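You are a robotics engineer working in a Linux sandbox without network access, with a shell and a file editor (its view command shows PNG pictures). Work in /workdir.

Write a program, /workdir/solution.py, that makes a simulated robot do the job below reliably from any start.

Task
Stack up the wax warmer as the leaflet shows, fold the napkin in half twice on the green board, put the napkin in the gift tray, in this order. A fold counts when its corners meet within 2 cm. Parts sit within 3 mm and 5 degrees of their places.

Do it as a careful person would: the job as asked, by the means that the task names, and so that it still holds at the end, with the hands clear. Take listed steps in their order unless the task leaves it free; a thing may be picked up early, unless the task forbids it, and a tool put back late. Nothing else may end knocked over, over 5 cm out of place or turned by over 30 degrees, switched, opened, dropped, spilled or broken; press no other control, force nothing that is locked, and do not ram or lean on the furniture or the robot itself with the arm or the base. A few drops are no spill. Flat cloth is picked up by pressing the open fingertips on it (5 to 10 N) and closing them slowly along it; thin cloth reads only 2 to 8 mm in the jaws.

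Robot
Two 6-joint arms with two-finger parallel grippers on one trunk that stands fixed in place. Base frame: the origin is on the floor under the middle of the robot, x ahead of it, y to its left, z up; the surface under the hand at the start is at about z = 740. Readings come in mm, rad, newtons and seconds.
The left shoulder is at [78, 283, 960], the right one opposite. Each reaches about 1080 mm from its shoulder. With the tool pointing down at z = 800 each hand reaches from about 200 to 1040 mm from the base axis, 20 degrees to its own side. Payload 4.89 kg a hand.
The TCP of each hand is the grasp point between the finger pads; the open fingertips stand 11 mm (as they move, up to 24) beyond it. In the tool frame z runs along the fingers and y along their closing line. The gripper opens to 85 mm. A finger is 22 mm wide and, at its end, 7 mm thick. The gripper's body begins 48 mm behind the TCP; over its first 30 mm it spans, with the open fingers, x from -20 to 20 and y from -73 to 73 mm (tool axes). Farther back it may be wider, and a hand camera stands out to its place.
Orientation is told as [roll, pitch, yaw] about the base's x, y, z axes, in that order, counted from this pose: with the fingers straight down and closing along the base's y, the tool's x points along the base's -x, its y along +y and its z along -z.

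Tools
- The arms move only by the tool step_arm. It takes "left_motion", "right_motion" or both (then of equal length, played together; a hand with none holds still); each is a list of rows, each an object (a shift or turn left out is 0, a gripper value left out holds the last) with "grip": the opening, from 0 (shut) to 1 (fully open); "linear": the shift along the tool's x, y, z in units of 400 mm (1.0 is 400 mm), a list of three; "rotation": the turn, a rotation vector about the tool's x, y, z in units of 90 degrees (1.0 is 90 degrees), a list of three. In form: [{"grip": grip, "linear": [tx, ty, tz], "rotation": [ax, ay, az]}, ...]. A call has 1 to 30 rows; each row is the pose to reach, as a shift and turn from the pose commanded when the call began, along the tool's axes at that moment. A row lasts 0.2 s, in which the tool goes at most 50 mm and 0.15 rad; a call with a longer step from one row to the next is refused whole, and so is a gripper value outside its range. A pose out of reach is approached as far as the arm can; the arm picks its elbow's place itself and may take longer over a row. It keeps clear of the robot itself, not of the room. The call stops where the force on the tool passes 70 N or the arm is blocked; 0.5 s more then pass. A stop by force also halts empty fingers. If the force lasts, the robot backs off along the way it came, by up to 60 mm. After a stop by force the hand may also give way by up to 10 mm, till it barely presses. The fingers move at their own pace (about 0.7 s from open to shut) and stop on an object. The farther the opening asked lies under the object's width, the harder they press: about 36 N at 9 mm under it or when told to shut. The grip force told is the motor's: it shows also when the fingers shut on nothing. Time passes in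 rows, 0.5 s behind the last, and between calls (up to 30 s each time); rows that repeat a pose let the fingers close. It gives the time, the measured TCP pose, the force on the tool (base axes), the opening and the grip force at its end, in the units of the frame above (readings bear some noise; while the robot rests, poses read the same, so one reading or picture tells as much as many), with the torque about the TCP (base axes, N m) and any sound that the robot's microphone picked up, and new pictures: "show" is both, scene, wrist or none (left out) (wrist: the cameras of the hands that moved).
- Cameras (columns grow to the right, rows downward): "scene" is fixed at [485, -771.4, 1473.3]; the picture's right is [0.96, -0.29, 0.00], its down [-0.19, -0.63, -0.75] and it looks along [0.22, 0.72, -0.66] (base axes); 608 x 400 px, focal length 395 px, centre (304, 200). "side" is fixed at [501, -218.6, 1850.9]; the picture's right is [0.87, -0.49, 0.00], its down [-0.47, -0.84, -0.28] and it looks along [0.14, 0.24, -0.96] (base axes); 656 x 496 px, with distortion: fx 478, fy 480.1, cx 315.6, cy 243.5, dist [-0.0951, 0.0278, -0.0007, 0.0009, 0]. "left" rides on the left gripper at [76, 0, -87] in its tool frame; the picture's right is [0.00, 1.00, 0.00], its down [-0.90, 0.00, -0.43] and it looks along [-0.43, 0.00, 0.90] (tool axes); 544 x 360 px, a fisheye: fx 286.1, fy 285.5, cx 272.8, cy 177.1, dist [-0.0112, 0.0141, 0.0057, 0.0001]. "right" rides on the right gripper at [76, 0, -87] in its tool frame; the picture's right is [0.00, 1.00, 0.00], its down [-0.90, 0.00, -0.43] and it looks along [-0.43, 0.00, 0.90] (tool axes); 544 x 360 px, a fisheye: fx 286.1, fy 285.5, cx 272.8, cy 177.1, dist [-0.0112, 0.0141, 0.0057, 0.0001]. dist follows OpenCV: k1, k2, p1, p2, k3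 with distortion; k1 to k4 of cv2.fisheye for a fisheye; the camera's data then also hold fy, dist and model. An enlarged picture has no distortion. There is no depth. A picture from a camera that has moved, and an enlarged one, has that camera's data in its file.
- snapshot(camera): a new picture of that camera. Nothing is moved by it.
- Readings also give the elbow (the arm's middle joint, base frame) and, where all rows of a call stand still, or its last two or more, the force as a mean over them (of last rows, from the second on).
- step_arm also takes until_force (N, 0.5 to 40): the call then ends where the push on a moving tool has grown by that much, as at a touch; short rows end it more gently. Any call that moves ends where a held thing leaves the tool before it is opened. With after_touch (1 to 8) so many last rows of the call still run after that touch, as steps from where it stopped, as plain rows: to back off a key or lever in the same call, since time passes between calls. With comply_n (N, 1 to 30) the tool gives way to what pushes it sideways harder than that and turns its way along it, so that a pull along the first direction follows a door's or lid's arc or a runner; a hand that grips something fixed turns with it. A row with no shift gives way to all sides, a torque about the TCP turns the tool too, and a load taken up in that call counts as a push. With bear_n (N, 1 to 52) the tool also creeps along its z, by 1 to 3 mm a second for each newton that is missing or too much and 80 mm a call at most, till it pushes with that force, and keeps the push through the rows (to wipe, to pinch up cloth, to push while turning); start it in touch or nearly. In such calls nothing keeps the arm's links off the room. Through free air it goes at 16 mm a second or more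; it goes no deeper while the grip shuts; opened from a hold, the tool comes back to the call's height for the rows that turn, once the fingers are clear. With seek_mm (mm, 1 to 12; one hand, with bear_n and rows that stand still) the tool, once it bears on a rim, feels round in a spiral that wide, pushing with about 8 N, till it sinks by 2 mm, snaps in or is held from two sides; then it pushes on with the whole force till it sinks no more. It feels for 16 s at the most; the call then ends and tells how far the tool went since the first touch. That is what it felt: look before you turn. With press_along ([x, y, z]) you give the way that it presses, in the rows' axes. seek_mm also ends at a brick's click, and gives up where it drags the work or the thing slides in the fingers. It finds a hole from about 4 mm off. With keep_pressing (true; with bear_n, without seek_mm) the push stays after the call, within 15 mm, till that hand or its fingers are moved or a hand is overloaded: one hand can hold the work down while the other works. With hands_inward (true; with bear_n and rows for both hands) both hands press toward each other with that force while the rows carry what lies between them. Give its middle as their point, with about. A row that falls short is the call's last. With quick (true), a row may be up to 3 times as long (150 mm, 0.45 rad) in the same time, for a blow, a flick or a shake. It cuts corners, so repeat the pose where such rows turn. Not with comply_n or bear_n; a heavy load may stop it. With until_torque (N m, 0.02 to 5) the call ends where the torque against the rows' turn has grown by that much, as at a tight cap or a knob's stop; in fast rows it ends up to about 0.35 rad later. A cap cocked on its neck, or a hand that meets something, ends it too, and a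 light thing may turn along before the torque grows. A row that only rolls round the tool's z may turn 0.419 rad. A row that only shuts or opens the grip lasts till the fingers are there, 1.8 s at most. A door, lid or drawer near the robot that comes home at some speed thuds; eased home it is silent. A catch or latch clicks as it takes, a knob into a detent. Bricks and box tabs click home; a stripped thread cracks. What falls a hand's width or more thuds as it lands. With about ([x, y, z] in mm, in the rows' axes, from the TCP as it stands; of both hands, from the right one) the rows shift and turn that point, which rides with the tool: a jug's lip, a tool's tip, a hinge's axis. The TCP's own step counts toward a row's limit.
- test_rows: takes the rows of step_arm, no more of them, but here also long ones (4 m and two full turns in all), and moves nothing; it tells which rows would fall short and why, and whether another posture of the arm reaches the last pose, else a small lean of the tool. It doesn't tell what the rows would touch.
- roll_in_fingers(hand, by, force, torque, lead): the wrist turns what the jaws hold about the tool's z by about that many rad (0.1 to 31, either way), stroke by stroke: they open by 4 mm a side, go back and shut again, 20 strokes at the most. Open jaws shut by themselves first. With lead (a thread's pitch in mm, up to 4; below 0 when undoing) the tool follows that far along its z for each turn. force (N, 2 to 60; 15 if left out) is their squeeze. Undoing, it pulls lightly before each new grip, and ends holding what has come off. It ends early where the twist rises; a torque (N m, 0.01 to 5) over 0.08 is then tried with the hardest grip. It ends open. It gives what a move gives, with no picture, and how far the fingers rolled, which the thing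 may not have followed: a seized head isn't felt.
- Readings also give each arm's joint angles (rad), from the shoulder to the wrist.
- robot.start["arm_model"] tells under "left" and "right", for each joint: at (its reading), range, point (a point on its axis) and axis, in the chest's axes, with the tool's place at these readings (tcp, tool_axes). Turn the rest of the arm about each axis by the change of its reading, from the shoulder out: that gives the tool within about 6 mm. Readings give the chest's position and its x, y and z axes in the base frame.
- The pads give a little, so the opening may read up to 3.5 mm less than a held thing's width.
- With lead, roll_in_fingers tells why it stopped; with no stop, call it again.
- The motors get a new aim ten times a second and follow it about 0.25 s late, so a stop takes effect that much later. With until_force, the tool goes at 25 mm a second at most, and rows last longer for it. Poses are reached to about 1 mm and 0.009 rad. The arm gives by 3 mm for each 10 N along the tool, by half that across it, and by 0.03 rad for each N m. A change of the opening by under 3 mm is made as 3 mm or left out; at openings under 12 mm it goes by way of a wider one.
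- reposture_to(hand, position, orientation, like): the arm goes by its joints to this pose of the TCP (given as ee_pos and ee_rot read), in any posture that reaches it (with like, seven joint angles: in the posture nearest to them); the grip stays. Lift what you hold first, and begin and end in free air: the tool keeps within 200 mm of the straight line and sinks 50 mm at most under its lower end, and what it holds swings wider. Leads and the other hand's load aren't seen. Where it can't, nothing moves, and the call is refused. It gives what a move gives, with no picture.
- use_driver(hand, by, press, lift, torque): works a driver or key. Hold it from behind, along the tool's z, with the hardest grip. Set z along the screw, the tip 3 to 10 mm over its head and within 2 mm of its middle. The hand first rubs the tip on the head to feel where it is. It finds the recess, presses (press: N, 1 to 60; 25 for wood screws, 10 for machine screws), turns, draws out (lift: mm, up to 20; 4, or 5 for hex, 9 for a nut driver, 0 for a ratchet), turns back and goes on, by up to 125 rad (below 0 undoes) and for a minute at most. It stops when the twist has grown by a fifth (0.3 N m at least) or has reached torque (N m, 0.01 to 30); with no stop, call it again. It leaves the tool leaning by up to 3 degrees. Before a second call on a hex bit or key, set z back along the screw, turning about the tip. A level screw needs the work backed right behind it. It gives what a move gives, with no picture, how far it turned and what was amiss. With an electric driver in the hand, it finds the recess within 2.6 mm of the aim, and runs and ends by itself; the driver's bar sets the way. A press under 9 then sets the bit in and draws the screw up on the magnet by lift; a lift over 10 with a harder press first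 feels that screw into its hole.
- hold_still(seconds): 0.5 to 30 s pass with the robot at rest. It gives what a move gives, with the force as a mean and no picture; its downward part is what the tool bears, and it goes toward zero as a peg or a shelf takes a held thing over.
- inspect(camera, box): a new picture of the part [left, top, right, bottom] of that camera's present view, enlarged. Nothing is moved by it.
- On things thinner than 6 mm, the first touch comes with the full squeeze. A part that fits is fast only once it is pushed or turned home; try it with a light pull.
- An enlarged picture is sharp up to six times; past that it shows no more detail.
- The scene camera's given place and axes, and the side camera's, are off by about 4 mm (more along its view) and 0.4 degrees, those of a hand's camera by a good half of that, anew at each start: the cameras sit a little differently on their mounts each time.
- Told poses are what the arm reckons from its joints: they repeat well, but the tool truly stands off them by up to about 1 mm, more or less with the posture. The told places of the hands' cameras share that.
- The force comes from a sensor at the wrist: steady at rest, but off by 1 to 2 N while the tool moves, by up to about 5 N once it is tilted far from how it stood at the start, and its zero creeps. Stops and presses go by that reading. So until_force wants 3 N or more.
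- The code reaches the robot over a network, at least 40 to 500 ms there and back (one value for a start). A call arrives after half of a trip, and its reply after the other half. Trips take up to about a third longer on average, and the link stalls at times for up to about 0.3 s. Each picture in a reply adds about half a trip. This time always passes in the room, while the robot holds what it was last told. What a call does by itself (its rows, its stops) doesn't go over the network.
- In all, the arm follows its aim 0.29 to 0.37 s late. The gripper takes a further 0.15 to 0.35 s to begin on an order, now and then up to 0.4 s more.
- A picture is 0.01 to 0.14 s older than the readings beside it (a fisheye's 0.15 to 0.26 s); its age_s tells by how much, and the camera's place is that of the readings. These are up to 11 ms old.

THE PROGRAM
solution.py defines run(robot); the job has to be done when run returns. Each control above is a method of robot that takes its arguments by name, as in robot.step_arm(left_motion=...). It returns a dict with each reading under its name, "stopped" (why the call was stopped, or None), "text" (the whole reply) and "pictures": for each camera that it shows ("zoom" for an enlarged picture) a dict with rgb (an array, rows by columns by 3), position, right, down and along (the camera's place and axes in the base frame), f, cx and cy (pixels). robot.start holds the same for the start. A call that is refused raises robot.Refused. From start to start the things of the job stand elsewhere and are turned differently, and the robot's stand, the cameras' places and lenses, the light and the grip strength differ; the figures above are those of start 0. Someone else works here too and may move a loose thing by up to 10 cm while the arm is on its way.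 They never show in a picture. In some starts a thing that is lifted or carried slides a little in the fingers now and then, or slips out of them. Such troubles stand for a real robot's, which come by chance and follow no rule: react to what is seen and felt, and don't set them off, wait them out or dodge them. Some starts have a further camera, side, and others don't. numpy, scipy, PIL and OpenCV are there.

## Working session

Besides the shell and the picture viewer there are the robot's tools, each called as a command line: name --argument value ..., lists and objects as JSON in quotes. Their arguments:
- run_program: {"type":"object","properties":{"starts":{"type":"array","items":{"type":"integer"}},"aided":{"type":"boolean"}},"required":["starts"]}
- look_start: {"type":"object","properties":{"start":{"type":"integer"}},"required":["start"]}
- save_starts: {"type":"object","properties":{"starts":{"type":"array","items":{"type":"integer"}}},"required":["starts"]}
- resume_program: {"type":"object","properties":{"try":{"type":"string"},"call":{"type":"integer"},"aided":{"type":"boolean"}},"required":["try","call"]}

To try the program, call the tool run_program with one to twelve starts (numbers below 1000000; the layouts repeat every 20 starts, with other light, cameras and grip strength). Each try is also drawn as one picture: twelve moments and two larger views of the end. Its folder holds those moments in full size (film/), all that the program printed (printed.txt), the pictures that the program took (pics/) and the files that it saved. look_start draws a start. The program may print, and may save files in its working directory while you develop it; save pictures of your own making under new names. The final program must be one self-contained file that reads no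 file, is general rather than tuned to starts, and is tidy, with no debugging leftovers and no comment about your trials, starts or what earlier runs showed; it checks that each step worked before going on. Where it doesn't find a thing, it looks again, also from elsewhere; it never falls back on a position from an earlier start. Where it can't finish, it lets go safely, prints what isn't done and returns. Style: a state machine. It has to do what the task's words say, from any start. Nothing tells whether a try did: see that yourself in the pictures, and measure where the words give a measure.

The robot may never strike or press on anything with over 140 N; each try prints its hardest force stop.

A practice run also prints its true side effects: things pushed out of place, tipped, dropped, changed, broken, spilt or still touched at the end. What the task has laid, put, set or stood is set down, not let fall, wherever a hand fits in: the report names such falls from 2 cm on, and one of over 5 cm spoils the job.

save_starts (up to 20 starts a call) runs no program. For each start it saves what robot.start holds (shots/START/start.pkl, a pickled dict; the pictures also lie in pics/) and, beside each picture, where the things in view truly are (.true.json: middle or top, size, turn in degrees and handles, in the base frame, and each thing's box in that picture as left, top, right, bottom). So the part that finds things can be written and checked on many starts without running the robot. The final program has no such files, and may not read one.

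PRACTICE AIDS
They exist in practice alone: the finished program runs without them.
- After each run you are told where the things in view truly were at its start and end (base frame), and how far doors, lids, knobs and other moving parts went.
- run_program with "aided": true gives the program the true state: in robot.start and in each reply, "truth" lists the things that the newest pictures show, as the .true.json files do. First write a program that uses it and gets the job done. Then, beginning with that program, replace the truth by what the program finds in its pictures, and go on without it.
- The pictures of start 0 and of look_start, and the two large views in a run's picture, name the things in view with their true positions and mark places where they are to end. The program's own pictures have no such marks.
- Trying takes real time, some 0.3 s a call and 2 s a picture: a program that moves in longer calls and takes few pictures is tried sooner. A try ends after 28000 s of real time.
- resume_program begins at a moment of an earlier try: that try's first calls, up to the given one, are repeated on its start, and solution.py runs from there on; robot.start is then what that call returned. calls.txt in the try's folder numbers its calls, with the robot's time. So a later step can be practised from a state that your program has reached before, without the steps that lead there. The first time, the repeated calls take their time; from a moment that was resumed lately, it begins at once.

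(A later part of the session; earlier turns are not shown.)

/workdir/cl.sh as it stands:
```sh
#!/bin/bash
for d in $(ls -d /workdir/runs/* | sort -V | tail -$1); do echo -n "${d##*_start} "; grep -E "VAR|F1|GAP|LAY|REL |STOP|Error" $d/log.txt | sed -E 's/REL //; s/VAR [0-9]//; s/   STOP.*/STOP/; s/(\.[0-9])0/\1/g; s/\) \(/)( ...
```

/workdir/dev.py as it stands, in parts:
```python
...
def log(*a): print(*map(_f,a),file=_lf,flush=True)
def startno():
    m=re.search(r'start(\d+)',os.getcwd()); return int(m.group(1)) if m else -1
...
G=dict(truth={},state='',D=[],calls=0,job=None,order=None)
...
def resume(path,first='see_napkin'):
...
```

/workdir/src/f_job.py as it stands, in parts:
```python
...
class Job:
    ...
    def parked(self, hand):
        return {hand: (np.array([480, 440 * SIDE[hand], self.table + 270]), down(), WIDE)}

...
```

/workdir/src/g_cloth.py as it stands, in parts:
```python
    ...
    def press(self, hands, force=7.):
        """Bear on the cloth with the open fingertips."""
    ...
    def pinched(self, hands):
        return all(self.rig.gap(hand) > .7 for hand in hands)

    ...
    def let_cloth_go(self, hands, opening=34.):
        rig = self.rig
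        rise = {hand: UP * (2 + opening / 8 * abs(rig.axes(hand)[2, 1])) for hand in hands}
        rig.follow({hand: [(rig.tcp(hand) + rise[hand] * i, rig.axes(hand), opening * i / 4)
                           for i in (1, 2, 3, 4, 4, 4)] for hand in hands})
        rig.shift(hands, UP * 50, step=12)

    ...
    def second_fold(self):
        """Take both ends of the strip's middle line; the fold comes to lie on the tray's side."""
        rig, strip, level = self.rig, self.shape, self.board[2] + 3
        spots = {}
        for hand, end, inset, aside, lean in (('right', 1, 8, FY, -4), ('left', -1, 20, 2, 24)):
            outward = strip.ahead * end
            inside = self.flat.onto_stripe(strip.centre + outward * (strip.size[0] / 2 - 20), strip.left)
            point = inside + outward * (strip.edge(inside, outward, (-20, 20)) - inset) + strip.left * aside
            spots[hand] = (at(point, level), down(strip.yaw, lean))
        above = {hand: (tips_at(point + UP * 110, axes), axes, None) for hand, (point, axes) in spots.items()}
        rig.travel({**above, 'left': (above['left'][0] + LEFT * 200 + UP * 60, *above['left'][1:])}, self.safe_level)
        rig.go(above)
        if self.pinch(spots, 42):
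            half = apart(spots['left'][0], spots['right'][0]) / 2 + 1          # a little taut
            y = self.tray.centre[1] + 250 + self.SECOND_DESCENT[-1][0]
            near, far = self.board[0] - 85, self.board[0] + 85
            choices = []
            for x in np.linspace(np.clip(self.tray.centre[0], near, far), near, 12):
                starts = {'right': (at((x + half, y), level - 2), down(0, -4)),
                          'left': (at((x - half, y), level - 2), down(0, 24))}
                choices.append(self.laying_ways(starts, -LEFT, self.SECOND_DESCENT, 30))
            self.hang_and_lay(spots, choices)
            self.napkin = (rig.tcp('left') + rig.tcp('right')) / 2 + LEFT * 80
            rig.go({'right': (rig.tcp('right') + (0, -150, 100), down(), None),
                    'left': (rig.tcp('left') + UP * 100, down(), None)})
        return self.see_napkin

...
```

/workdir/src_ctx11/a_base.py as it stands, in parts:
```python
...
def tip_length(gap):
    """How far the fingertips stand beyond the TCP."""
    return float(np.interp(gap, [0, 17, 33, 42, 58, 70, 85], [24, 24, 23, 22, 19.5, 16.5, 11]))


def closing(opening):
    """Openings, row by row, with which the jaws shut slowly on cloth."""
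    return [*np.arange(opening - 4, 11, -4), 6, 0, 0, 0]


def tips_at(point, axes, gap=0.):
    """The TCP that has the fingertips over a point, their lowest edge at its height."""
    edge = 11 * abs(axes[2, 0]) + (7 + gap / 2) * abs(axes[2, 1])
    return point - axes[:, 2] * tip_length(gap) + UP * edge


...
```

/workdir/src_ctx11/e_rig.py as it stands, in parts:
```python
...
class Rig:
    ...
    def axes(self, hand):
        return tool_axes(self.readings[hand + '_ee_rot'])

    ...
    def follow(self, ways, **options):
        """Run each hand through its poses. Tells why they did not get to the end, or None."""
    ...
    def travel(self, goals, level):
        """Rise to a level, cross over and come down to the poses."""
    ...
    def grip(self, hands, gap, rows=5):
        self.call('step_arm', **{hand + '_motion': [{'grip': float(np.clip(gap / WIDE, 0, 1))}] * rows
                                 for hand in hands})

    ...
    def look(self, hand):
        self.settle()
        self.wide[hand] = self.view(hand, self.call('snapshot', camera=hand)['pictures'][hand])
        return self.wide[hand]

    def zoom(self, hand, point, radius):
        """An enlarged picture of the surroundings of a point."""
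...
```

View /workdir/view/q.png

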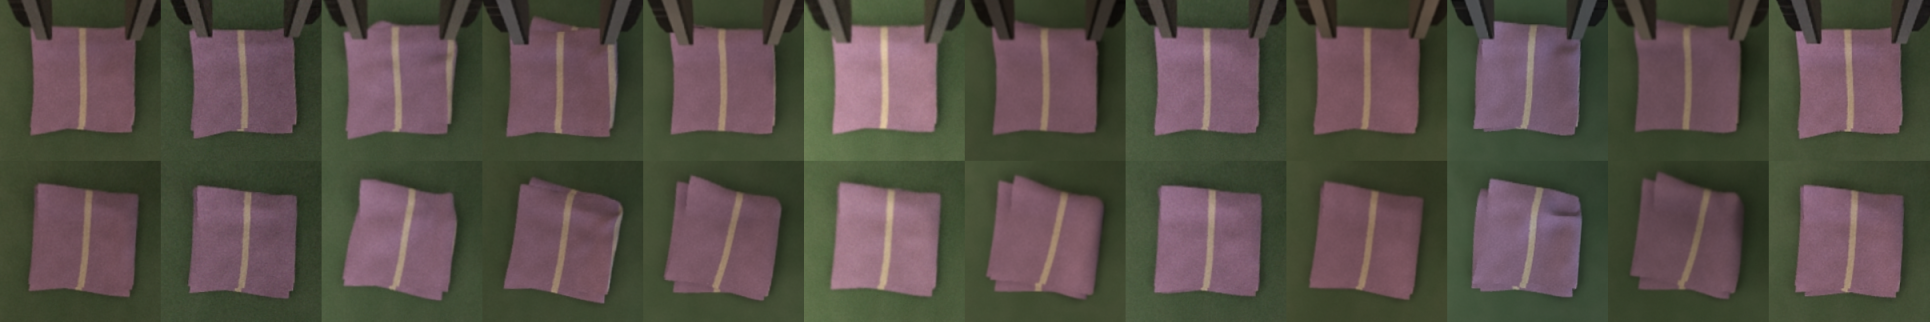

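```bash
cd /workdir; python3 - <<'E'
p='src/g_cloth.py'; s=open(p).read()
s=s.replace("(('right', 1, 8, FY, -4), ('left', -1, 20, 2, 24))","(('right', 1, FI, FY, FL), ('left', -1, NI, NY, NL))")
open(p,'w').write(s)
E
cat > exp16.py <<'E'
FI=8; FY=1.5; FL=-4; NI=20; NY=2; NL=24; FO=42; NO=42; PF=7.
def _pinch2(self,spots,opening):
    rig=self.rig; second=G['state'].startswith('second')
    O={'right':FO,'left':NO} if second else dict.fromkeys(spots,opening)
    for height in (45,6):
        rig.go({h:(tips_at(p+UP*height,a),a,O[h]) for h,(p,a) in spots.items()},dwell=2)
    if second:
        for h in spots: rig.zoom(h,spots[h][0],40)
        log('AIM',*[rig.tcp(h)-tips_at(p+UP*6,a) for h,(p,a) in spots.items()])
    self.press(spots,PF if second else 7.)
    if second: log('AIM',*[rig.tcp(h)-tips_at(p,a) for h,(p,a) in spots.items()])
    C={h:closing(O[h]) for h in spots}; n=max(map(len,C.values())); C={h:[O[h]]*(n-len(c))+c for h,c in C.items()}
    rig.follow({h:[(rig.tcp(h)-rig.axes(h)[:,2]*(tip_length(g)-tip_length(O[h])),rig.axes(h),g) for g in C[h]] for h in spots})
    rig.grip(spots,0,rows=6)
    if self.pinched(spots): return True
    self.let_cloth_go(spots); return False
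_pinch=_pinch2
def fresh(V,tray=False):
    v=V.get(startno(),{}); globals().update(v); log('VAR 0',str(v).replace(' ',''))
    d=sorted(glob.glob('/workdir/runs/10[568]_start%d'%startno()))[-1]
    f=sorted(glob.glob(d+'/state*.pkl'),key=lambda f:int(f.split('state')[1][:-4]))[0]
    if not tray: Job.to_tray=lambda s:None
    def begin(s):
        s.rig.travel({**s.parked('left'),**s.parked('right')},s.safe_level); s.rig.look('right'); return s.see_napkin
    Job.begin=begin; Job.withdraw=lambda s:None; Job.MOST_VISITS=5; resume(f,'begin')
E
cat > solution.py <<'E'
import glob,sys
exec(''.join(open(f).read() for f in sorted(glob.glob('/workdir/src/*.py'))))
exec(open('/workdir/dev.py').read())
exec(open('/workdir/exp16.py').read())
m,p=-1.5,4.5
fresh({1140:dict(FO=34,FY=m),1147:dict(FO=34,FY=p),1143:dict(FO=34,FY=m),1150:dict(FO=34,FY=p),
 1154:dict(FO=50,FY=m),1158:dict(FO=50,FY=p),1145:dict(FI=30,FY=m),1155:dict(FI=30,FY=p),
 1159:dict(FI=3,FO=38,FY=m),1152:dict(FI=3,FO=38,FY=p),1141:dict(PF=4.,FY=m),1148:dict(PF=4.,FY=p)})
E
```

```text
(no output)
```

run_program --starts '[1140,1147,1143,1150,1154,1158,1145,1155,1159,1152,1141,1148]' --aided true

```text
start 1140: the program ran to its end; ended at 265 s after 111 calls; force stops 0; side effects: none; picture: runs/109_start1140/film.png
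truly, at the start (base frame, mm): warmer foot middle [702.0, 433.0, 750.0], turned 111.0 degrees; tealight cup middle [564.0, 177.0, 749.0], turned 138.0 degrees; tealight middle [778.0, 253.0, 756.0], turned -109.0 degrees; warmer sleeve middle [638.0, 257.0, 775.0], turned 92.0 degrees; copper collar middle [695.0, 149.0, 749.0], turned 168.0 degrees; melting dish middle [902.0, 403.0, 750.0], turned 56.0 degrees; wax tart middle [555.0, 357.0, 748.0], turned -51.0 degrees; pierced dome middle [906.0, 193.0, 760.0], turned -110.0 degrees; napkin middle [685.0, -92.0, 744.0], its own corners [[536.0, 50.0, 745.0], [542.0, -231.0, 745.0], [826.0, -229.0, 745.0], [819.0, 52.0, 745.0]], 100% lying open; green board top [710.0, -70.0, 744.0], turned -90.0 degrees; gift tray top [711.0, -386.0, 745.0], turned -88.0 degrees; gift tray middle [711.0, -386.0, 751.0], turned -88.0 degrees; wax tablet middle [705.0, 670.0, 789.0], turned -82.0 degrees; folded class t-shirt middle [752.0, 677.0, 771.0], turned -89.0 degrees; folded class t-shirt middle [744.0, 669.0, 750.0], turned -91.0 degrees
truly, at the end (base frame, mm): warmer foot middle [702.0, 433.0, 750.0], turned 111.0 degrees; tealight cup middle [564.0, 177.0, 749.0], turned 138.0 degrees; tealight middle [778.0, 253.0, 756.0], turned -109.0 degrees; warmer sleeve middle [638.0, 257.0, 775.0], turned 92.0 degrees; copper collar middle [695.0, 149.0, 749.0], turned 168.0 degrees; melting dish middle [902.0, 403.0, 750.0], turned 56.0 degrees; wax tart middle [555.0, 357.0, 748.0], turned -51.0 degrees; pierced dome middle [906.0, 193.0, 760.0], turned -110.0 degrees; napkin middle [723.0, -106.0, 749.0], its own corners [[675.0, -18.0, 746.0], [650.0, -51.0, 745.0], [683.0, -24.0, 745.0], [681.0, -19.0, 746.0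]], 27% lying open; green board top [710.0, -70.0, 744.0], turned -90.0 degrees; gift tray top [711.0, -386.0, 745.0], turned -88.0 degrees; gift tray middle [711.0, -386.0, 751.0], turned -88.0 degrees; warmer leaflet middle [1078.0, 149.0, 873.0], turned -89.0 degrees
Done: stack the wax warmer
Done: fold the napkin twice
NOT DONE: put the napkin in the gift tray

start 1147: the program ran to its end; ended at 175 s after 84 calls; force stops 0; side effects: none; picture: runs/109_start1147/film.png
truly, at the start (base frame, mm): warmer foot middle [636.0, 286.0, 750.0], turned -152.0 degrees; tealight cup middle [746.0, 153.0, 749.0], turned -97.0 degrees; tealight middle [785.0, 236.0, 756.0], turned 50.0 degrees; warmer sleeve middle [760.0, 330.0, 775.0], turned -53.0 degrees; copper collar middle [746.0, 481.0, 749.0], turned 53.0 degrees; melting dish middle [876.0, 267.0, 750.0], turned 101.0 degrees; wax tart middle [632.0, 447.0, 748.0], turned -145.0 degrees; pierced dome middle [875.0, 364.0, 760.0], turned 10.0 degrees; napkin middle [780.0, -79.0, 744.0], its own corners [[626.0, 58.0, 745.0], [642.0, -222.0, 745.0], [925.0, -212.0, 745.0], [909.0, 69.0, 745.0]], 100% lying open; green board top [760.0, -70.0, 744.0], turned -90.0 degrees; gift tray top [787.0, -393.0, 745.0], turned -84.0 degrees; gift tray middle [787.0, -393.0, 751.0], turned -84.0 degrees
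truly, at the end (base frame, mm): warmer foot middle [636.0, 286.0, 750.0], turned -152.0 degrees; tealight cup middle [746.0, 153.0, 749.0], turned -97.0 degrees; tealight middle [785.0, 236.0, 756.0], turned 50.0 degrees; warmer sleeve middle [760.0, 330.0, 775.0], turned -53.0 degrees; copper collar middle [746.0, 481.0, 749.0], turned 53.0 degrees; melting dish middle [876.0, 267.0, 750.0], turned 101.0 degrees; wax tart middle [632.0, 447.0, 748.0], turned -145.0 degrees; pierced dome middle [875.0, 364.0, 760.0], turned 10.0 degrees; napkin middle [800.0, -105.0, 748.0], its own corners [[752.0, -26.0, 748.0], [742.0, -30.0, 745.0], [757.0, -19.0, 745.0], [758.0, -23.0, 746.0]], 28% lying open; green board top [760.0, -70.0, 744.0], turned -90.0 degrees; gift tray top [787.0, -393.0, 745.0], turned -84.0 degrees; gift tray middle [787.0, -393.0, 751.0], turned -84.0 degrees
Done: stack the wax warmer
Done: fold the napkin twice
NOT DONE: put the napkin in the gift tray

start 1143: the program ran to its end; ended at 182 s after 82 calls; force stops 0; side effects: none; picture: runs/109_start1143/film.png
truly, at the start (base frame, mm): warmer foot middle [571.0, 376.0, 750.0], turned 90.0 degrees; tealight cup middle [702.0, 510.0, 749.0], turned -157.0 degrees; tealight middle [561.0, 591.0, 756.0], turned 104.0 degrees; warmer sleeve middle [860.0, 506.0, 775.0], turned -115.0 degrees; copper collar middle [678.0, 359.0, 749.0], turned -174.0 degrees; melting dish middle [797.0, 358.0, 750.0], turned -168.0 degrees; wax tart middle [631.0, 508.0, 748.0], turned -3.0 degrees; pierced dome middle [765.0, 609.0, 760.0], turned 167.0 degrees; napkin middle [693.0, 104.0, 744.0], its own corners [[541.0, 243.0, 745.0], [553.0, -38.0, 745.0], [837.0, -30.0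, 745.0], [824.0, 251.0, 745.0]], 100% lying open; green board top [710.0, 80.0, 744.0], turned -90.0 degrees; gift tray top [722.0, -231.0, 745.0], turned -90.0 degrees; wax tablet middle [705.0, 820.0, 789.0], turned -82.0 degrees; gift tray middle [722.0, -231.0, 751.0], turned -90.0 degrees; folded class t-shirt middle [752.0, 827.0, 771.0], turned -89.0 degrees
truly, at the end (base frame, mm): warmer foot middle [571.0, 376.0, 750.0], turned 90.0 degrees; tealight cup middle [702.0, 510.0, 749.0], turned -157.0 degrees; tealight middle [561.0, 591.0, 756.0], turned 104.0 degrees; warmer sleeve middle [860.0, 506.0, 775.0], turned -115.0 degrees; copper collar middle [678.0, 359.0, 749.0], turned -174.0 degrees; melting dish middle [797.0, 358.0, 750.0], turned -168.0 degrees; wax tart middle [631.0, 508.0, 748.0], turned -3.0 degrees; pierced dome middle [765.0, 609.0, 760.0], turned 167.0 degrees; napkin middle [711.0, 73.0, 747.0], its own corners [[641.0, 145.0, 748.0], [655.0, 118.0, 744.0], [646.0, 141.0, 745.0], [649.0, 144.0, 747.0]], 26% lying open; green board top [710.0, 80.0, 744.0], turned -90.0 degrees; gift tray top [722.0, -231.0, 745.0], turned -90.0 degrees; gift tray middle [722.0, -231.0, 751.0], turned -90.0 degrees; warmer leaflet middle [1069.0, 290.0, 873.0], turned -92.0 degrees
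Done: stack the wax warmer
Done: fold the napkin twice
NOT DONE: put the napkin in the gift tray

start 1150: the program ran to its end; ended at 176 s after 84 calls; force stops 0; side effects: none; picture: runs/109_start1150/film.png
truly, at the start (base frame, mm): warmer foot middle [633.0, 242.0, 750.0], turned 112.0 degrees; tealight cup middle [524.0, 439.0, 749.0], turned -129.0 degrees; tealight middle [470.0, 275.0, 756.0], turned 38.0 degrees; warmer sleeve middle [775.0, 291.0, 775.0], turned -74.0 degrees; copper collar middle [683.0, 357.0, 749.0], turned -85.0 degrees; melting dish middle [802.0, 190.0, 750.0], turned 80.0 degrees; wax tart middle [647.0, 528.0, 748.0], turned 32.0 degrees; pierced dome middle [782.0, 395.0, 760.0], turned -149.0 degrees; napkin middle [598.0, -9.0, 744.0], its own corners [[453.0, 138.0, 745.0], [451.0, -144.0, 745.0], [735.0, -151.0, 745.0], [736.0, 131.0, 745.0]], 100% lying open; green board top [610.0, -20.0, 744.0], turned -90.0 degrees; gift tray top [586.0, -322.0, 745.0], turned -87.0 degrees; wax tablet middle [605.0, 720.0, 789.0], turned -82.0 degrees; gift tray middle [586.0, -322.0, 751.0], turned -87.0 degrees; folded class t-shirt middle [652.0, 727.0, 771.0], turned -89.0 degrees; folded class t-shirt middle [644.0, 719.0, 750.0], turned -91.0 degrees
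truly, at the end (base frame, mm): warmer foot middle [633.0, 242.0, 750.0], turned 112.0 degrees; tealight cup middle [524.0, 439.0, 749.0], turned -129.0 degrees; tealight middle [470.0, 275.0, 756.0], turned 38.0 degrees; warmer sleeve middle [775.0, 291.0, 775.0], turned -74.0 degrees; copper collar middle [683.0, 357.0, 749.0], turned -85.0 degrees; melting dish middle [802.0, 190.0, 750.0], turned 80.0 degrees; wax tart middle [647.0, 528.0, 748.0], turned 32.0 degrees; pierced dome middle [782.0, 395.0, 760.0], turned -149.0 degrees; napkin middle [588.0, -20.0, 747.0], its own corners [[522.0, 56.0, 747.0], [523.0, 48.0, 745.0], [534.0, 54.0, 746.0], [530.0, 55.0, 746.0]], 28% lying open; green board top [610.0, -20.0, 744.0], turned -90.0 degrees; gift tray top [586.0, -322.0, 745.0], turned -87.0 degrees; gift tray middle [586.0, -322.0, 751.0], turned -87.0 degrees; warmer leaflet middle [963.0, 255.0, 873.0], turned -91.0 degrees
Done: stack the wax warmer
Done: fold the napkin twice
NOT DONE: put the napkin in the gift tray

start 1154: the program ran to its end; ended at 185 s after 85 calls; force stops 0; side effects: none; picture: runs/109_start1154/film.png
truly, at the start (base frame, mm): warmer foot middle [737.0, 162.0, 750.0], turned 81.0 degrees; tealight cup middle [613.0, 452.0, 749.0], turned 75.0 degrees; tealight middle [766.0, 309.0, 756.0], turned 24.0 degrees; warmer sleeve middle [699.0, 422.0, 775.0], turned 98.0 degrees; copper collar middle [596.0, 174.0, 749.0], turned -145.0 degrees; melting dish middle [835.0, 428.0, 750.0], turned 110.0 degrees; wax tart middle [662.0, 325.0, 748.0], turned -92.0 degrees; pierced dome middle [852.0, 287.0, 760.0], turned -63.0 degrees; napkin middle [694.0, -66.0, 744.0], its own corners [[545.0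, 76.0, 745.0], [551.0, -205.0, 745.0], [835.0, -203.0, 745.0], [828.0, 78.0, 745.0]], 100% lying open; green board top [710.0, -70.0, 744.0], turned -90.0 degrees; gift tray top [761.0, -380.0, 745.0], turned -94.0 degrees; gift tray middle [761.0, -380.0, 751.0], turned -94.0 degrees; wax tablet middle [705.0, 670.0, 789.0], turned -82.0 degrees
truly, at the end (base frame, mm): warmer foot middle [737.0, 162.0, 750.0], turned 81.0 degrees; tealight cup middle [613.0, 452.0, 749.0], turned 75.0 degrees; tealight middle [766.0, 309.0, 756.0], turned 24.0 degrees; warmer sleeve middle [699.0, 422.0, 775.0], turned 98.0 degrees; copper collar middle [596.0, 174.0, 749.0], turned -145.0 degrees; melting dish middle [835.0, 428.0, 750.0], turned 110.0 degrees; wax tart middle [662.0, 325.0, 748.0], turned -92.0 degrees; pierced dome middle [852.0, 287.0, 760.0], turned -63.0 degrees; napkin middle [765.0, -91.0, 748.0], its own corners [[699.0, -10.0, 746.0], [713.0, -28.0, 744.0], [715.0, -12.0, 745.0], [707.0, -11.0, 746.0]], 27% lying open; green board top [710.0, -70.0, 744.0], turned -90.0 degrees; gift tray top [761.0, -380.0, 745.0], turned -94.0 degrees; gift tray middle [761.0, -380.0, 751.0], turned -94.0 degrees
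Done: stack the wax warmer
Done: fold the napkin twice
NOT DONE: put the napkin in the gift tray

start 1158: the program ran to its end; ended at 181 s after 85 calls; force stops 0; side effects: none; picture: runs/109_start1158/film.png
truly, at the start (base frame, mm): warmer foot middle [787.0, 152.0, 750.0], turned -175.0 degrees; tealight cup middle [673.0, 221.0, 749.0], turned -147.0 degrees; tealight middle [641.0, 112.0, 756.0], turned -147.0 degrees; warmer sleeve middle [771.0, 295.0, 775.0], turned -40.0 degrees; copper collar middle [903.0, 151.0, 749.0], turned 38.0 degrees; melting dish middle [876.0, 260.0, 750.0], turned -8.0 degrees; wax tart middle [644.0, 378.0, 748.0], turned 50.0 degrees; pierced dome middle [782.0, 400.0, 760.0], turned -101.0 degrees; napkin middle [784.0, -141.0, 744.0], its own corners [[636.0, 3.0, 745.0], [640.0, -279.0, 745.0], [923.0, -280.0, 745.0], [920.0, 1.0, 745.0]], 100% lying open; green board top [760.0, -120.0, 744.0], turned -90.0 degrees; gift tray top [781.0, -430.0, 745.0], turned -95.0 degrees; gift tray middle [781.0, -430.0, 751.0], turned -95.0 degrees
truly, at the end (base frame, mm): warmer foot middle [787.0, 152.0, 750.0], turned -175.0 degrees; tealight cup middle [673.0, 221.0, 749.0], turned -147.0 degrees; tealight middle [641.0, 112.0, 756.0], turned -147.0 degrees; warmer sleeve middle [771.0, 295.0, 775.0], turned -40.0 degrees; copper collar middle [903.0, 151.0, 749.0], turned 38.0 degrees; melting dish middle [876.0, 260.0, 750.0], turned -8.0 degrees; wax tart middle [644.0, 378.0, 748.0], turned 50.0 degrees; pierced dome middle [782.0, 400.0, 760.0], turned -101.0 degrees; napkin middle [780.0, -128.0, 747.0], its own corners [[713.0, -53.0, 748.0], [715.0, -67.0, 745.0], [722.0, -54.0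, 745.0], [721.0, -53.0, 746.0]], 27% lying open; green board top [760.0, -120.0, 744.0], turned -90.0 degrees; gift tray top [781.0, -430.0, 745.0], turned -95.0 degrees; gift tray middle [781.0, -430.0, 751.0], turned -95.0 degrees; warmer leaflet middle [1103.0, 106.0, 873.0], turned -82.0 degrees
Done: stack the wax warmer
Done: fold the napkin twice
NOT DONE: put the napkin in the gift tray

start 1145: the program ran to its end; ended at 134 s after 58 calls; force stops 0; side effects: none; picture: runs/109_start1145/film.png
truly, at the start (base frame, mm): warmer foot middle [593.0, 191.0, 750.0], turned -23.0 degrees; tealight cup middle [488.0, 136.0, 749.0], turned 76.0 degrees; tealight middle [547.0, 314.0, 756.0], turned 45.0 degrees; warmer sleeve middle [652.0, 431.0, 775.0], turned 28.0 degrees; copper collar middle [773.0, 224.0, 749.0], turned -44.0 degrees; melting dish middle [819.0, 115.0, 750.0], turned -3.0 degrees; wax tart middle [730.0, 115.0, 748.0], turned -89.0 degrees; pierced dome middle [810.0, 401.0, 760.0], turned -162.0 degrees; napkin middle [630.0, -131.0, 744.0], its own corners [[488.0, 18.0, 745.0], [481.0, -263.0, 745.0], [764.0, -275.0, 745.0], [771.0, 6.0, 745.0]], 100% lying open; green board top [660.0, -120.0, 744.0], turned -90.0 degrees; gift tray top [609.0, -428.0, 745.0], turned -96.0 degrees; gift tray middle [609.0, -428.0, 751.0], turned -96.0 degrees; warmer leaflet middle [1022.0, 144.0, 873.0], turned -93.0 degrees; wax tablet middle [655.0, 620.0, 789.0], turned -82.0 degrees; folded class t-shirt middle [702.0, 627.0, 771.0], turned -89.0 degrees; folded class t-shirt middle [694.0, 619.0, 750.0], turned -91.0 degrees
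truly, at the end (base frame, mm): warmer foot middle [593.0, 191.0, 750.0], turned -23.0 degrees; tealight cup middle [488.0, 136.0, 749.0], turned 76.0 degrees; tealight middle [547.0, 314.0, 756.0], turned 45.0 degrees; warmer sleeve middle [652.0, 431.0, 775.0], turned 28.0 degrees; copper collar middle [773.0, 224.0, 749.0], turned -44.0 degrees; melting dish middle [819.0, 115.0, 750.0], turned -3.0 degrees; wax tart middle [730.0, 115.0, 748.0], turned -89.0 degrees; pierced dome middle [810.0, 401.0, 760.0], turned -162.0 degrees; napkin middle [623.0, -131.0, 749.0], its own corners [[540.0, -54.0, 746.0], [588.0, -70.0, 744.0], [579.0, -58.0, 745.0], [548.0, -52.0, 745.0]], 29% lying open; green board top [660.0, -120.0, 744.0], turned -90.0 degrees; gift tray top [609.0, -428.0, 745.0], turned -96.0 degrees; gift tray middle [609.0, -428.0, 751.0], turned -96.0 degrees
Stopped: a hand fell short of its goal.
Done: stack the wax warmer
NOT DONE: fold the napkin twice
NOT DONE: put the napkin in the gift tray

start 1155: the program ran to its end; ended at 172 s after 84 calls; force stops 0; side effects: none; picture: runs/109_start1155/film.png
truly, at the start (base frame, mm): warmer foot middle [762.0, 337.0, 750.0], turned -64.0 degrees; tealight cup middle [757.0, 457.0, 749.0], turned 173.0 degrees; tealight middle [641.0, 515.0, 756.0], turned 71.0 degrees; warmer sleeve middle [583.0, 337.0, 775.0], turned -1.0 degrees; copper collar middle [877.0, 292.0, 749.0], turned 94.0 degrees; melting dish middle [615.0, 250.0, 750.0], turned -174.0 degrees; wax tart middle [644.0, 441.0, 748.0], turned -14.0 degrees; pierced dome middle [841.0, 555.0, 760.0], turned -71.0 degrees; napkin middle [764.0, 6.0, 744.0], its own corners [[629.0, 162.0, 745.0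], [608.0, -119.0, 745.0], [891.0, -144.0, 745.0], [911.0, 136.0, 745.0]], 100% lying open; green board top [760.0, 30.0, 744.0], turned -90.0 degrees; gift tray top [770.0, -272.0, 745.0], turned -87.0 degrees; gift tray middle [770.0, -272.0, 751.0], turned -87.0 degrees
truly, at the end (base frame, mm): warmer foot middle [762.0, 337.0, 750.0], turned -64.0 degrees; tealight cup middle [757.0, 457.0, 749.0], turned 173.0 degrees; tealight middle [641.0, 515.0, 756.0], turned 71.0 degrees; warmer sleeve middle [583.0, 337.0, 775.0], turned -1.0 degrees; copper collar middle [877.0, 292.0, 749.0], turned 94.0 degrees; melting dish middle [615.0, 250.0, 750.0], turned -174.0 degrees; wax tart middle [644.0, 441.0, 748.0], turned -14.0 degrees; pierced dome middle [841.0, 555.0, 760.0], turned -71.0 degrees; napkin middle [762.0, 23.0, 748.0], its own corners [[700.0, 103.0, 747.0], [703.0, 89.0, 745.0], [707.0, 102.0, 745.0], [708.0, 100.0, 746.0]], 27% lying open; green board top [760.0, 30.0, 744.0], turned -90.0 degrees; gift tray top [770.0, -272.0, 745.0], turned -87.0 degrees; gift tray middle [770.0, -272.0, 751.0], turned -87.0 degrees; warmer leaflet middle [1105.0, 211.0, 873.0], turned -87.0 degrees
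Done: stack the wax warmer
Done: fold the napkin twice
NOT DONE: put the napkin in the gift tray

start 1159: the program ran to its end; ended at 180 s after 84 calls; force stops 0; side effects: none; picture: runs/109_start1159/film.png
truly, at the start (base frame, mm): warmer foot middle [678.0, 244.0, 750.0], turned -83.0 degrees; tealight cup middle [758.0, 384.0, 749.0], turned -64.0 degrees; tealight middle [642.0, 420.0, 756.0], turned -164.0 degrees; warmer sleeve middle [525.0, 310.0, 775.0], turned -77.0 degrees; copper collar middle [652.0, 350.0, 749.0], turned -84.0 degrees; melting dish middle [550.0, 488.0, 750.0], turned -172.0 degrees; wax tart middle [482.0, 412.0, 748.0], turned 119.0 degrees; pierced dome middle [738.0, 520.0, 760.0], turned 144.0 degrees; napkin middle [655.0, -36.0, 744.0], its own corners [[492.0, 90.0, 745.0], [527.0, -189.0, 745.0], [809.0, -158.0, 745.0], [774.0, 121.0, 745.0]], 100% lying open; green board top [660.0, -20.0, 744.0], turned -90.0 degrees; gift tray top [655.0, -344.0, 745.0], turned -95.0 degrees; gift tray middle [655.0, -344.0, 751.0], turned -95.0 degrees; warmer leaflet middle [947.0, 275.0, 873.0], turned -83.0 degrees
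truly, at the end (base frame, mm): warmer foot middle [678.0, 244.0, 750.0], turned -83.0 degrees; tealight cup middle [758.0, 384.0, 749.0], turned -64.0 degrees; tealight middle [642.0, 420.0, 756.0], turned -164.0 degrees; warmer sleeve middle [525.0, 310.0, 775.0], turned -77.0 degrees; copper collar middle [652.0, 350.0, 749.0], turned -84.0 degrees; melting dish middle [550.0, 488.0, 750.0], turned -172.0 degrees; wax tart middle [482.0, 412.0, 748.0], turned 119.0 degrees; pierced dome middle [738.0, 520.0, 760.0], turned 144.0 degrees; napkin middle [665.0, -40.0, 747.0], its own corners [[598.0, 36.0, 748.0], [600.0, 25.0, 745.0], [612.0, 36.0, 745.0], [608.0, 36.0, 746.0]], 28% lying open; green board top [660.0, -20.0, 744.0], turned -90.0 degrees; gift tray top [655.0, -344.0, 745.0], turned -95.0 degrees; gift tray middle [655.0, -344.0, 751.0], turned -95.0 degrees; warmer leaflet middle [947.0, 275.0, 873.0], turned -83.0 degrees
Done: stack the wax warmer
Done: fold the napkin twice
NOT DONE: put the napkin in the gift tray

start 1152: the program ran to its end; ended at 169 s after 84 calls; force stops 0; side effects: none; picture: runs/109_start1152/film.png
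truly, at the start (base frame, mm): warmer foot middle [752.0, 316.0, 750.0], turned -11.0 degrees; tealight cup middle [577.0, 472.0, 749.0], turned -13.0 degrees; tealight middle [592.0, 550.0, 756.0], turned -22.0 degrees; warmer sleeve middle [672.0, 428.0, 775.0], turned -22.0 degrees; copper collar middle [880.0, 330.0, 749.0], turned 47.0 degrees; melting dish middle [677.0, 591.0, 750.0], turned -117.0 degrees; wax tart middle [750.0, 412.0, 748.0], turned -24.0 degrees; pierced dome middle [873.0, 442.0, 760.0], turned 123.0 degrees; napkin middle [704.0, 66.0, 744.0], its own corners [[553.0, 207.0, 745.0], [563.0, -75.0, 745.0], [846.0, -69.0, 745.0], [836.0, 212.0, 745.0]], 100% lying open; green board top [710.0, 80.0, 744.0], turned -90.0 degrees; gift tray top [772.0, -232.0, 745.0], turned -85.0 degrees; gift tray middle [772.0, -232.0, 751.0], turned -85.0 degrees
truly, at the end (base frame, mm): warmer foot middle [752.0, 316.0, 750.0], turned -11.0 degrees; tealight cup middle [577.0, 472.0, 749.0], turned -13.0 degrees; tealight middle [592.0, 550.0, 756.0], turned -22.0 degrees; warmer sleeve middle [672.0, 428.0, 775.0], turned -22.0 degrees; copper collar middle [880.0, 330.0, 749.0], turned 47.0 degrees; melting dish middle [677.0, 591.0, 750.0], turned -117.0 degrees; wax tart middle [750.0, 412.0, 748.0], turned -24.0 degrees; pierced dome middle [873.0, 442.0, 760.0], turned 123.0 degrees; napkin middle [710.0, 73.0, 747.0], its own corners [[642.0, 148.0, 747.0], [646.0, 140.0, 745.0], [658.0, 150.0, 745.0], [652.0, 149.0, 746.0]], 28% lying open; green board top [710.0, 80.0, 744.0], turned -90.0 degrees; gift tray top [772.0, -232.0, 745.0], turned -85.0 degrees; gift tray middle [772.0, -232.0, 751.0], turned -85.0 degrees; warmer leaflet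 middle [1047.0, 285.0, 873.0], turned -92.0 degrees
Done: stack the wax warmer
Done: fold the napkin twice
NOT DONE: put the napkin in the gift tray

start 1141: the program ran to its end; ended at 179 s after 84 calls; force stops 0; side effects: none; picture: runs/109_start1141/film.png
truly, at the start (base frame, mm): warmer foot middle [736.0, 329.0, 750.0], turned 72.0 degrees; tealight cup middle [767.0, 620.0, 749.0], turned 41.0 degrees; tealight middle [591.0, 537.0, 756.0], turned -24.0 degrees; warmer sleeve middle [611.0, 356.0, 775.0], turned 21.0 degrees; copper collar middle [894.0, 340.0, 749.0], turned 63.0 degrees; melting dish middle [899.0, 557.0, 750.0], turned 68.0 degrees; wax tart middle [640.0, 441.0, 748.0], turned -170.0 degrees; pierced dome middle [812.0, 477.0, 760.0], turned 91.0 degrees; napkin middle [730.0, 75.0, 744.0], its own corners [[581.0, 217.0, 745.0], [587.0, -64.0, 745.0], [871.0, -62.0, 745.0], [864.0, 219.0, 745.0]], 100% lying open; green board top [710.0, 80.0, 744.0], turned -90.0 degrees; gift tray top [674.0, -235.0, 745.0], turned -93.0 degrees; gift tray middle [674.0, -235.0, 751.0], turned -93.0 degrees; wax tablet middle [705.0, 820.0, 789.0], turned -82.0 degrees
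truly, at the end (base frame, mm): warmer foot middle [736.0, 329.0, 750.0], turned 72.0 degrees; tealight cup middle [767.0, 620.0, 749.0], turned 41.0 degrees; tealight middle [591.0, 537.0, 756.0], turned -24.0 degrees; warmer sleeve middle [611.0, 356.0, 775.0], turned 21.0 degrees; copper collar middle [894.0, 340.0, 749.0], turned 63.0 degrees; melting dish middle [899.0, 557.0, 750.0], turned 68.0 degrees; wax tart middle [640.0, 441.0, 748.0], turned -170.0 degrees; pierced dome middle [812.0, 477.0, 760.0], turned 91.0 degrees; napkin middle [681.0, 65.0, 747.0], its own corners [[616.0, 141.0, 747.0], [618.0, 133.0, 745.0], [628.0, 140.0, 745.0], [625.0, 141.0, 746.0]], 28% lying open; green board top [710.0, 80.0, 744.0], turned -90.0 degrees; gift tray top [674.0, -235.0, 745.0], turned -93.0 degrees; gift tray middle [674.0, -235.0, 751.0], turned -93.0 degrees; warmer leaflet middle [1052.0, 246.0, 873.0], turned -91.0 degrees
Done: stack the wax warmer
Done: fold the napkin twice
NOT DONE: put the napkin in the gift tray

start 1148: the program ran to its end; ended at 189 s after 83 calls; force stops 0; side effects: none; picture: runs/109_start1148/film.png
truly, at the start (base frame, mm): warmer foot middle [685.0, 350.0, 750.0], turned -18.0 degrees; tealight cup middle [679.0, 475.0, 749.0], turned -101.0 degrees; tealight middle [918.0, 487.0, 756.0], turned -168.0 degrees; warmer sleeve middle [579.0, 553.0, 775.0], turned -18.0 degrees; copper collar middle [809.0, 358.0, 749.0], turned -105.0 degrees; melting dish middle [906.0, 330.0, 750.0], turned -62.0 degrees; wax tart middle [562.0, 473.0, 748.0], turned -94.0 degrees; pierced dome middle [768.0, 543.0, 760.0], turned 84.0 degrees; napkin middle [699.0, 84.0, 744.0], its own corners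 [[570.0, 244.0, 745.0], [539.0, -35.0, 745.0], [820.0, -71.0, 745.0], [851.0, 209.0, 745.0]], 100% lying open; green board top [710.0, 80.0, 744.0], turned -90.0 degrees; gift tray top [734.0, -233.0, 745.0], turned -85.0 degrees; gift tray middle [734.0, -233.0, 751.0], turned -85.0 degrees
truly, at the end (base frame, mm): warmer foot middle [685.0, 350.0, 750.0], turned -18.0 degrees; tealight cup middle [679.0, 475.0, 749.0], turned -101.0 degrees; tealight middle [918.0, 487.0, 756.0], turned -168.0 degrees; warmer sleeve middle [579.0, 553.0, 775.0], turned -18.0 degrees; copper collar middle [809.0, 358.0, 749.0], turned -105.0 degrees; melting dish middle [906.0, 330.0, 750.0], turned -62.0 degrees; wax tart middle [562.0, 473.0, 748.0], turned -94.0 degrees; pierced dome middle [768.0, 543.0, 760.0], turned 84.0 degrees; napkin middle [716.0, 70.0, 747.0], its own corners [[649.0, 144.0, 747.0], [650.0, 136.0, 745.0], [661.0, 144.0, 746.0], [657.0, 144.0, 746.0]], 27% lying open; green board top [710.0, 80.0, 744.0], turned -90.0 degrees; gift tray top [734.0, -233.0, 745.0], turned -85.0 degrees; gift tray middle [734.0, -233.0, 751.0], turned -85.0 degrees; warmer leaflet middle [1076.0, 271.0, 873.0], turned -91.0 degrees
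Done: stack the wax warmer
Done: fold the napkin twice
NOT DONE: put the napkin in the gift tray
```

```bash
cd /workdir; bash cl.sh 12 300; grep -h AIM runs/109*/log.txt | paste - - ; python3 - <<'E'
import cv2,glob,numpy as np
cols=[]
for d in sorted(glob.glob('runs/109_*')):
    Z=[cv2.resize(cv2.imread(f),(220,220)) for f in sorted(glob.glob(d+'/pics/*zoom.png'))[-2:]]
    cv2.putText(Z[0],d[-4:],(5,15),0,.55,(0,255,255)); cols.append(np.vstack(Z))
cv2.imwrite('view/a.png',np.vstack([np.hstack(cols[:6]),np.hstack(cols[6:])]))
E
```

```text
1140  {FO:34,FY:-1.5}|g1.9 1.9|F1 (-7,3)(-1,2)|gfail|F1 (-6,5)(2,-4)|g1.9 4.8|(-14,-4)(9,-10)(-18,-48)=51|(-6,1)(2,-5)(-31,-32)=45|
1141  {PF:4.0,FY:-1.5}|g4.8 2.1|F1 (-7,3)(1,3)|g2.5 5.1|(-10,1)(7,-3)(-3,-12)=17|(-9,0)(3,-1)(-7,-8)=12|
1143  {FO:34,FY:-1.5}|g2.0 2.0|F1 (-5,3)(0,3)|g6.6 2.7|(-12,0)(-3,-3)(8,-26)=33|(-8,1)(-3,-3)(6,-26)=30|
1145  {FI:30,FY:-1.5}|g2.0 2.0|F1 (-8,3)(1,2)|g4.8 2.0|
1147  {FO:34,FY:4.5}|g2.1 2.1|F1 (-7,4)(-1,2)|g1.6 5.2|(-9,0)(19,-2)(6,-14)=28|(-6,-3)(-1,4)(-16,-7)=19|
1148  {PF:4.0,FY:4.5}|g1.9 1.9|F1 (-4,2)(0,4)|g3.5 5.1|(-12,-2)(8,-2)(-3,-11)=20|(-8,0)(4,0)(-7,-8)=14|
1150  {FO:34,FY:4.5}|g1.9 1.9|F1 (-7,2)(0,2)|g4.4 4.8|(-11,0)(7,-3)(-3,-10)=18|(-8,1)(4,-1)(-7,-7)=13|
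1152  {FI:3,FO:38,FY:4.5}|g2.0 2.0|F1 (-6,3)(1,2)|g4.5 6.0|(-9,-1)(9,-1)(-2,-13)=18|(-10,-1)(6,1)(-6,-9)=16|
1154  {FO:50,FY:-1.5}|g4.8 4.0|F1 (-5,2)(0,2)|g10.0 6.0|(-11,0)(13,-3)(14,-20)=32|(-8,1)(8,-1)(6,-17)=23|
1155  {FI:30,FY:4.5}|g1.9 1.9|F1 (-8,4)(-5,3)|g4.8 4.3|(-14,-3)(3,-1)(0,-16)=19|(-8,3)(-1,2)(-5,-11)=14|
1158  {FO:50,FY:4.5}|g2.0 5.2|F1 (-6,3)(0,2)|g2.0 6.4|(-14,-3)(4,-3)(-3,-17)=18|(-8,0)(1,-1)(-6,-14)=15|
1159  {FI:3,FO:38,FY:-1.5}|g2.0 2.0|F1 (-5,3)(-1,3)|g4.1 5.1|(-12,-2)(8,-2)(-4,-16)=20|(-10,0)(4,0)(-8,-11)=16|
AIM (0.1,-0.1,-0.0) (-0.4,-0.1,0.1)	AIM (0.7,0.5,-3.5) (-0.3,-0.4,-3.4)
AIM (-0.5,-0.2,0.7) (-0.3,-0.2,-0.5)	AIM (-0.4,0.2,-3.3) (-0.3,-0.4,-3.3)
AIM (0.4,-0.1,-0.3) (0.3,0.6,-0.3)	AIM (0.5,0.4,-3.2) (-0.0,0.3,-3.4)
AIM (-0.1,0.0,-0.2) (0.1,0.5,0.0)	AIM (0.1,0.3,-1.4) (-0.0,0.2,-3.6)
AIM (-0.1,-0.1,-0.7) (-0.2,0.2,0.0)	AIM (0.3,-0.0,-3.8) (0.1,0.1,-3.3)
AIM (0.0,-0.4,0.1) (-0.1,-0.4,0.0)	AIM (-0.2,-0.5,-2.6) (0.2,-0.2,-3.4)
AIM (-0.2,-0.4,0.1) (-0.1,-0.1,-0.3)	AIM (-0.2,0.0,-3.8) (-0.3,0.0,-3.5)
AIM (-0.1,-0.3,-0.2) (-0.0,-0.2,-0.4)	AIM (-0.1,0.1,-2.6) (-0.1,-0.4,-3.4)
AIM (0.2,0.5,0.1) (-0.1,0.1,-0.3)	AIM (0.3,0.5,-3.6) (-0.2,0.1,-3.5)
AIM (0.0,-0.5,0.3) (0.3,0.4,0.6)	AIM (0.2,-0.2,-3.6) (0.4,0.3,-3.9)
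AIM (-0.2,-0.5,-0.3) (0.2,-0.2,0.1)	AIM (-0.4,0.0,-3.7) (0.4,-0.4,-2.9)
AIM (-0.3,-0.0,-0.1) (0.2,-0.2,0.0)	AIM (-0.0,-0.0,-6.3) (0.1,-0.3,-3.2)
AIM (0.2,0.3,0.4) (0.5,-0.2,0.4)	AIM (0.1,0.4,-2.2) (0.2,-0.8,-3.6)
```

View /workdir/view/a.png

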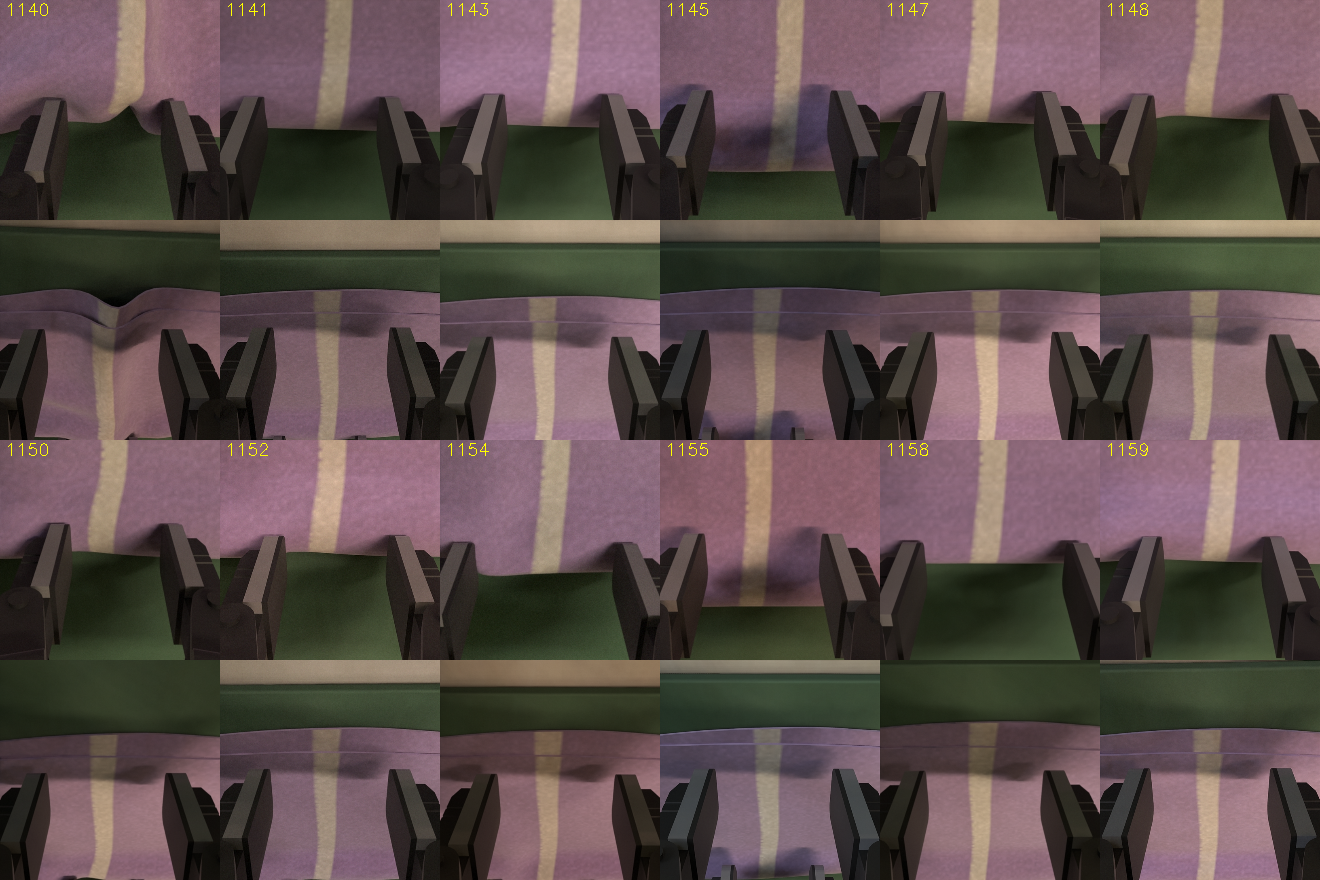

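```bash
cd /workdir; grep -E "SHORT|STOP|Error" runs/109*/log.txt runs/10[568]*/log.txt | cut -c1-260 | head; tail -8 runs/109_start1145/log.txt | cut -c1-250; cat > solution.py <<'E'
import glob,sys
exec(''.join(open(f).read() for f in sorted(glob.glob('/workdir/src/*.py'))))
exec(open('/workdir/dev.py').read())
exec(open('/workdir/exp16.py').read())
V={}
for (fi,fo),L in {(3,38):((1140,-3),(1143,-1.5),(1147,7),(1158,6)),(3,46):((1154,-1.5),(1145,-1.5),(1150,7),(1155,7)),(-1,42):((1141,-1.5),(1159,-3),(1148,7),(1152,6))}.items():
    for n,y in L: V[n]=dict(FI=fi,FO=fo,FY=y)
fresh(V)
E
```

```text
runs/109_start1145/log.txt:   SHORT right (657.8,-240.2,879.7) (657.3,-340.6,946.4) left (550.4,-188.6,874.9) (550.2,-188.7,948.1)
runs/109_start1145/log.txt:   SHORT right (657.4,-260.7,893.0) (657.3,-340.6,946.4) left (550.4,-188.4,876.0) (550.2,-188.7,948.1)
runs/109_start1147/log.txt:   SHORT left (738.0,39.8,922.2) (739.7,38.6,934.7)
runs/109_start1158/log.txt:   SHORT left (742.7,-12.2,900.2) (743.5,-12.6,934.9)
runs/105_start1142/log.txt:   SHORT left (740.6,36.6,912.7) (742.1,36.0,934.7)
runs/105_start1157/log.txt:   SHORT left (740.6,36.5,910.7) (741.1,36.3,933.8)
runs/106_start1142/log.txt:   SHORT left (740.8,37.1,911.2) (742.3,36.4,934.8)
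runs/108_start1147/log.txt:   SHORT left (738.6,40.0,922.5) (739.9,39.8,934.7)
runs/108_start1158/log.txt:   SHORT left (742.7,-11.1,899.5) (744.3,-12.2,934.9)
F1 (-8,3) (1,2)
second_fold #0 t68 c1034
AIM (-0.1,-0.1,-0.7) (-0.2,0.2,0.0)
AIM (0.3,-0.0,-3.8) (0.1,0.1,-3.3)
GAP 4.80 2.00
   SHORT right (657.8,-240.2,879.7) (657.3,-340.6,946.4) left (550.4,-188.6,874.9) (550.2,-188.7,948.1)
   SHORT right (657.4,-260.7,893.0) (657.3,-340.6,946.4) left (550.4,-188.4,876.0) (550.2,-188.7,948.1)
END ['stack the wax warmer'] 134.20 cpu 1.15
```

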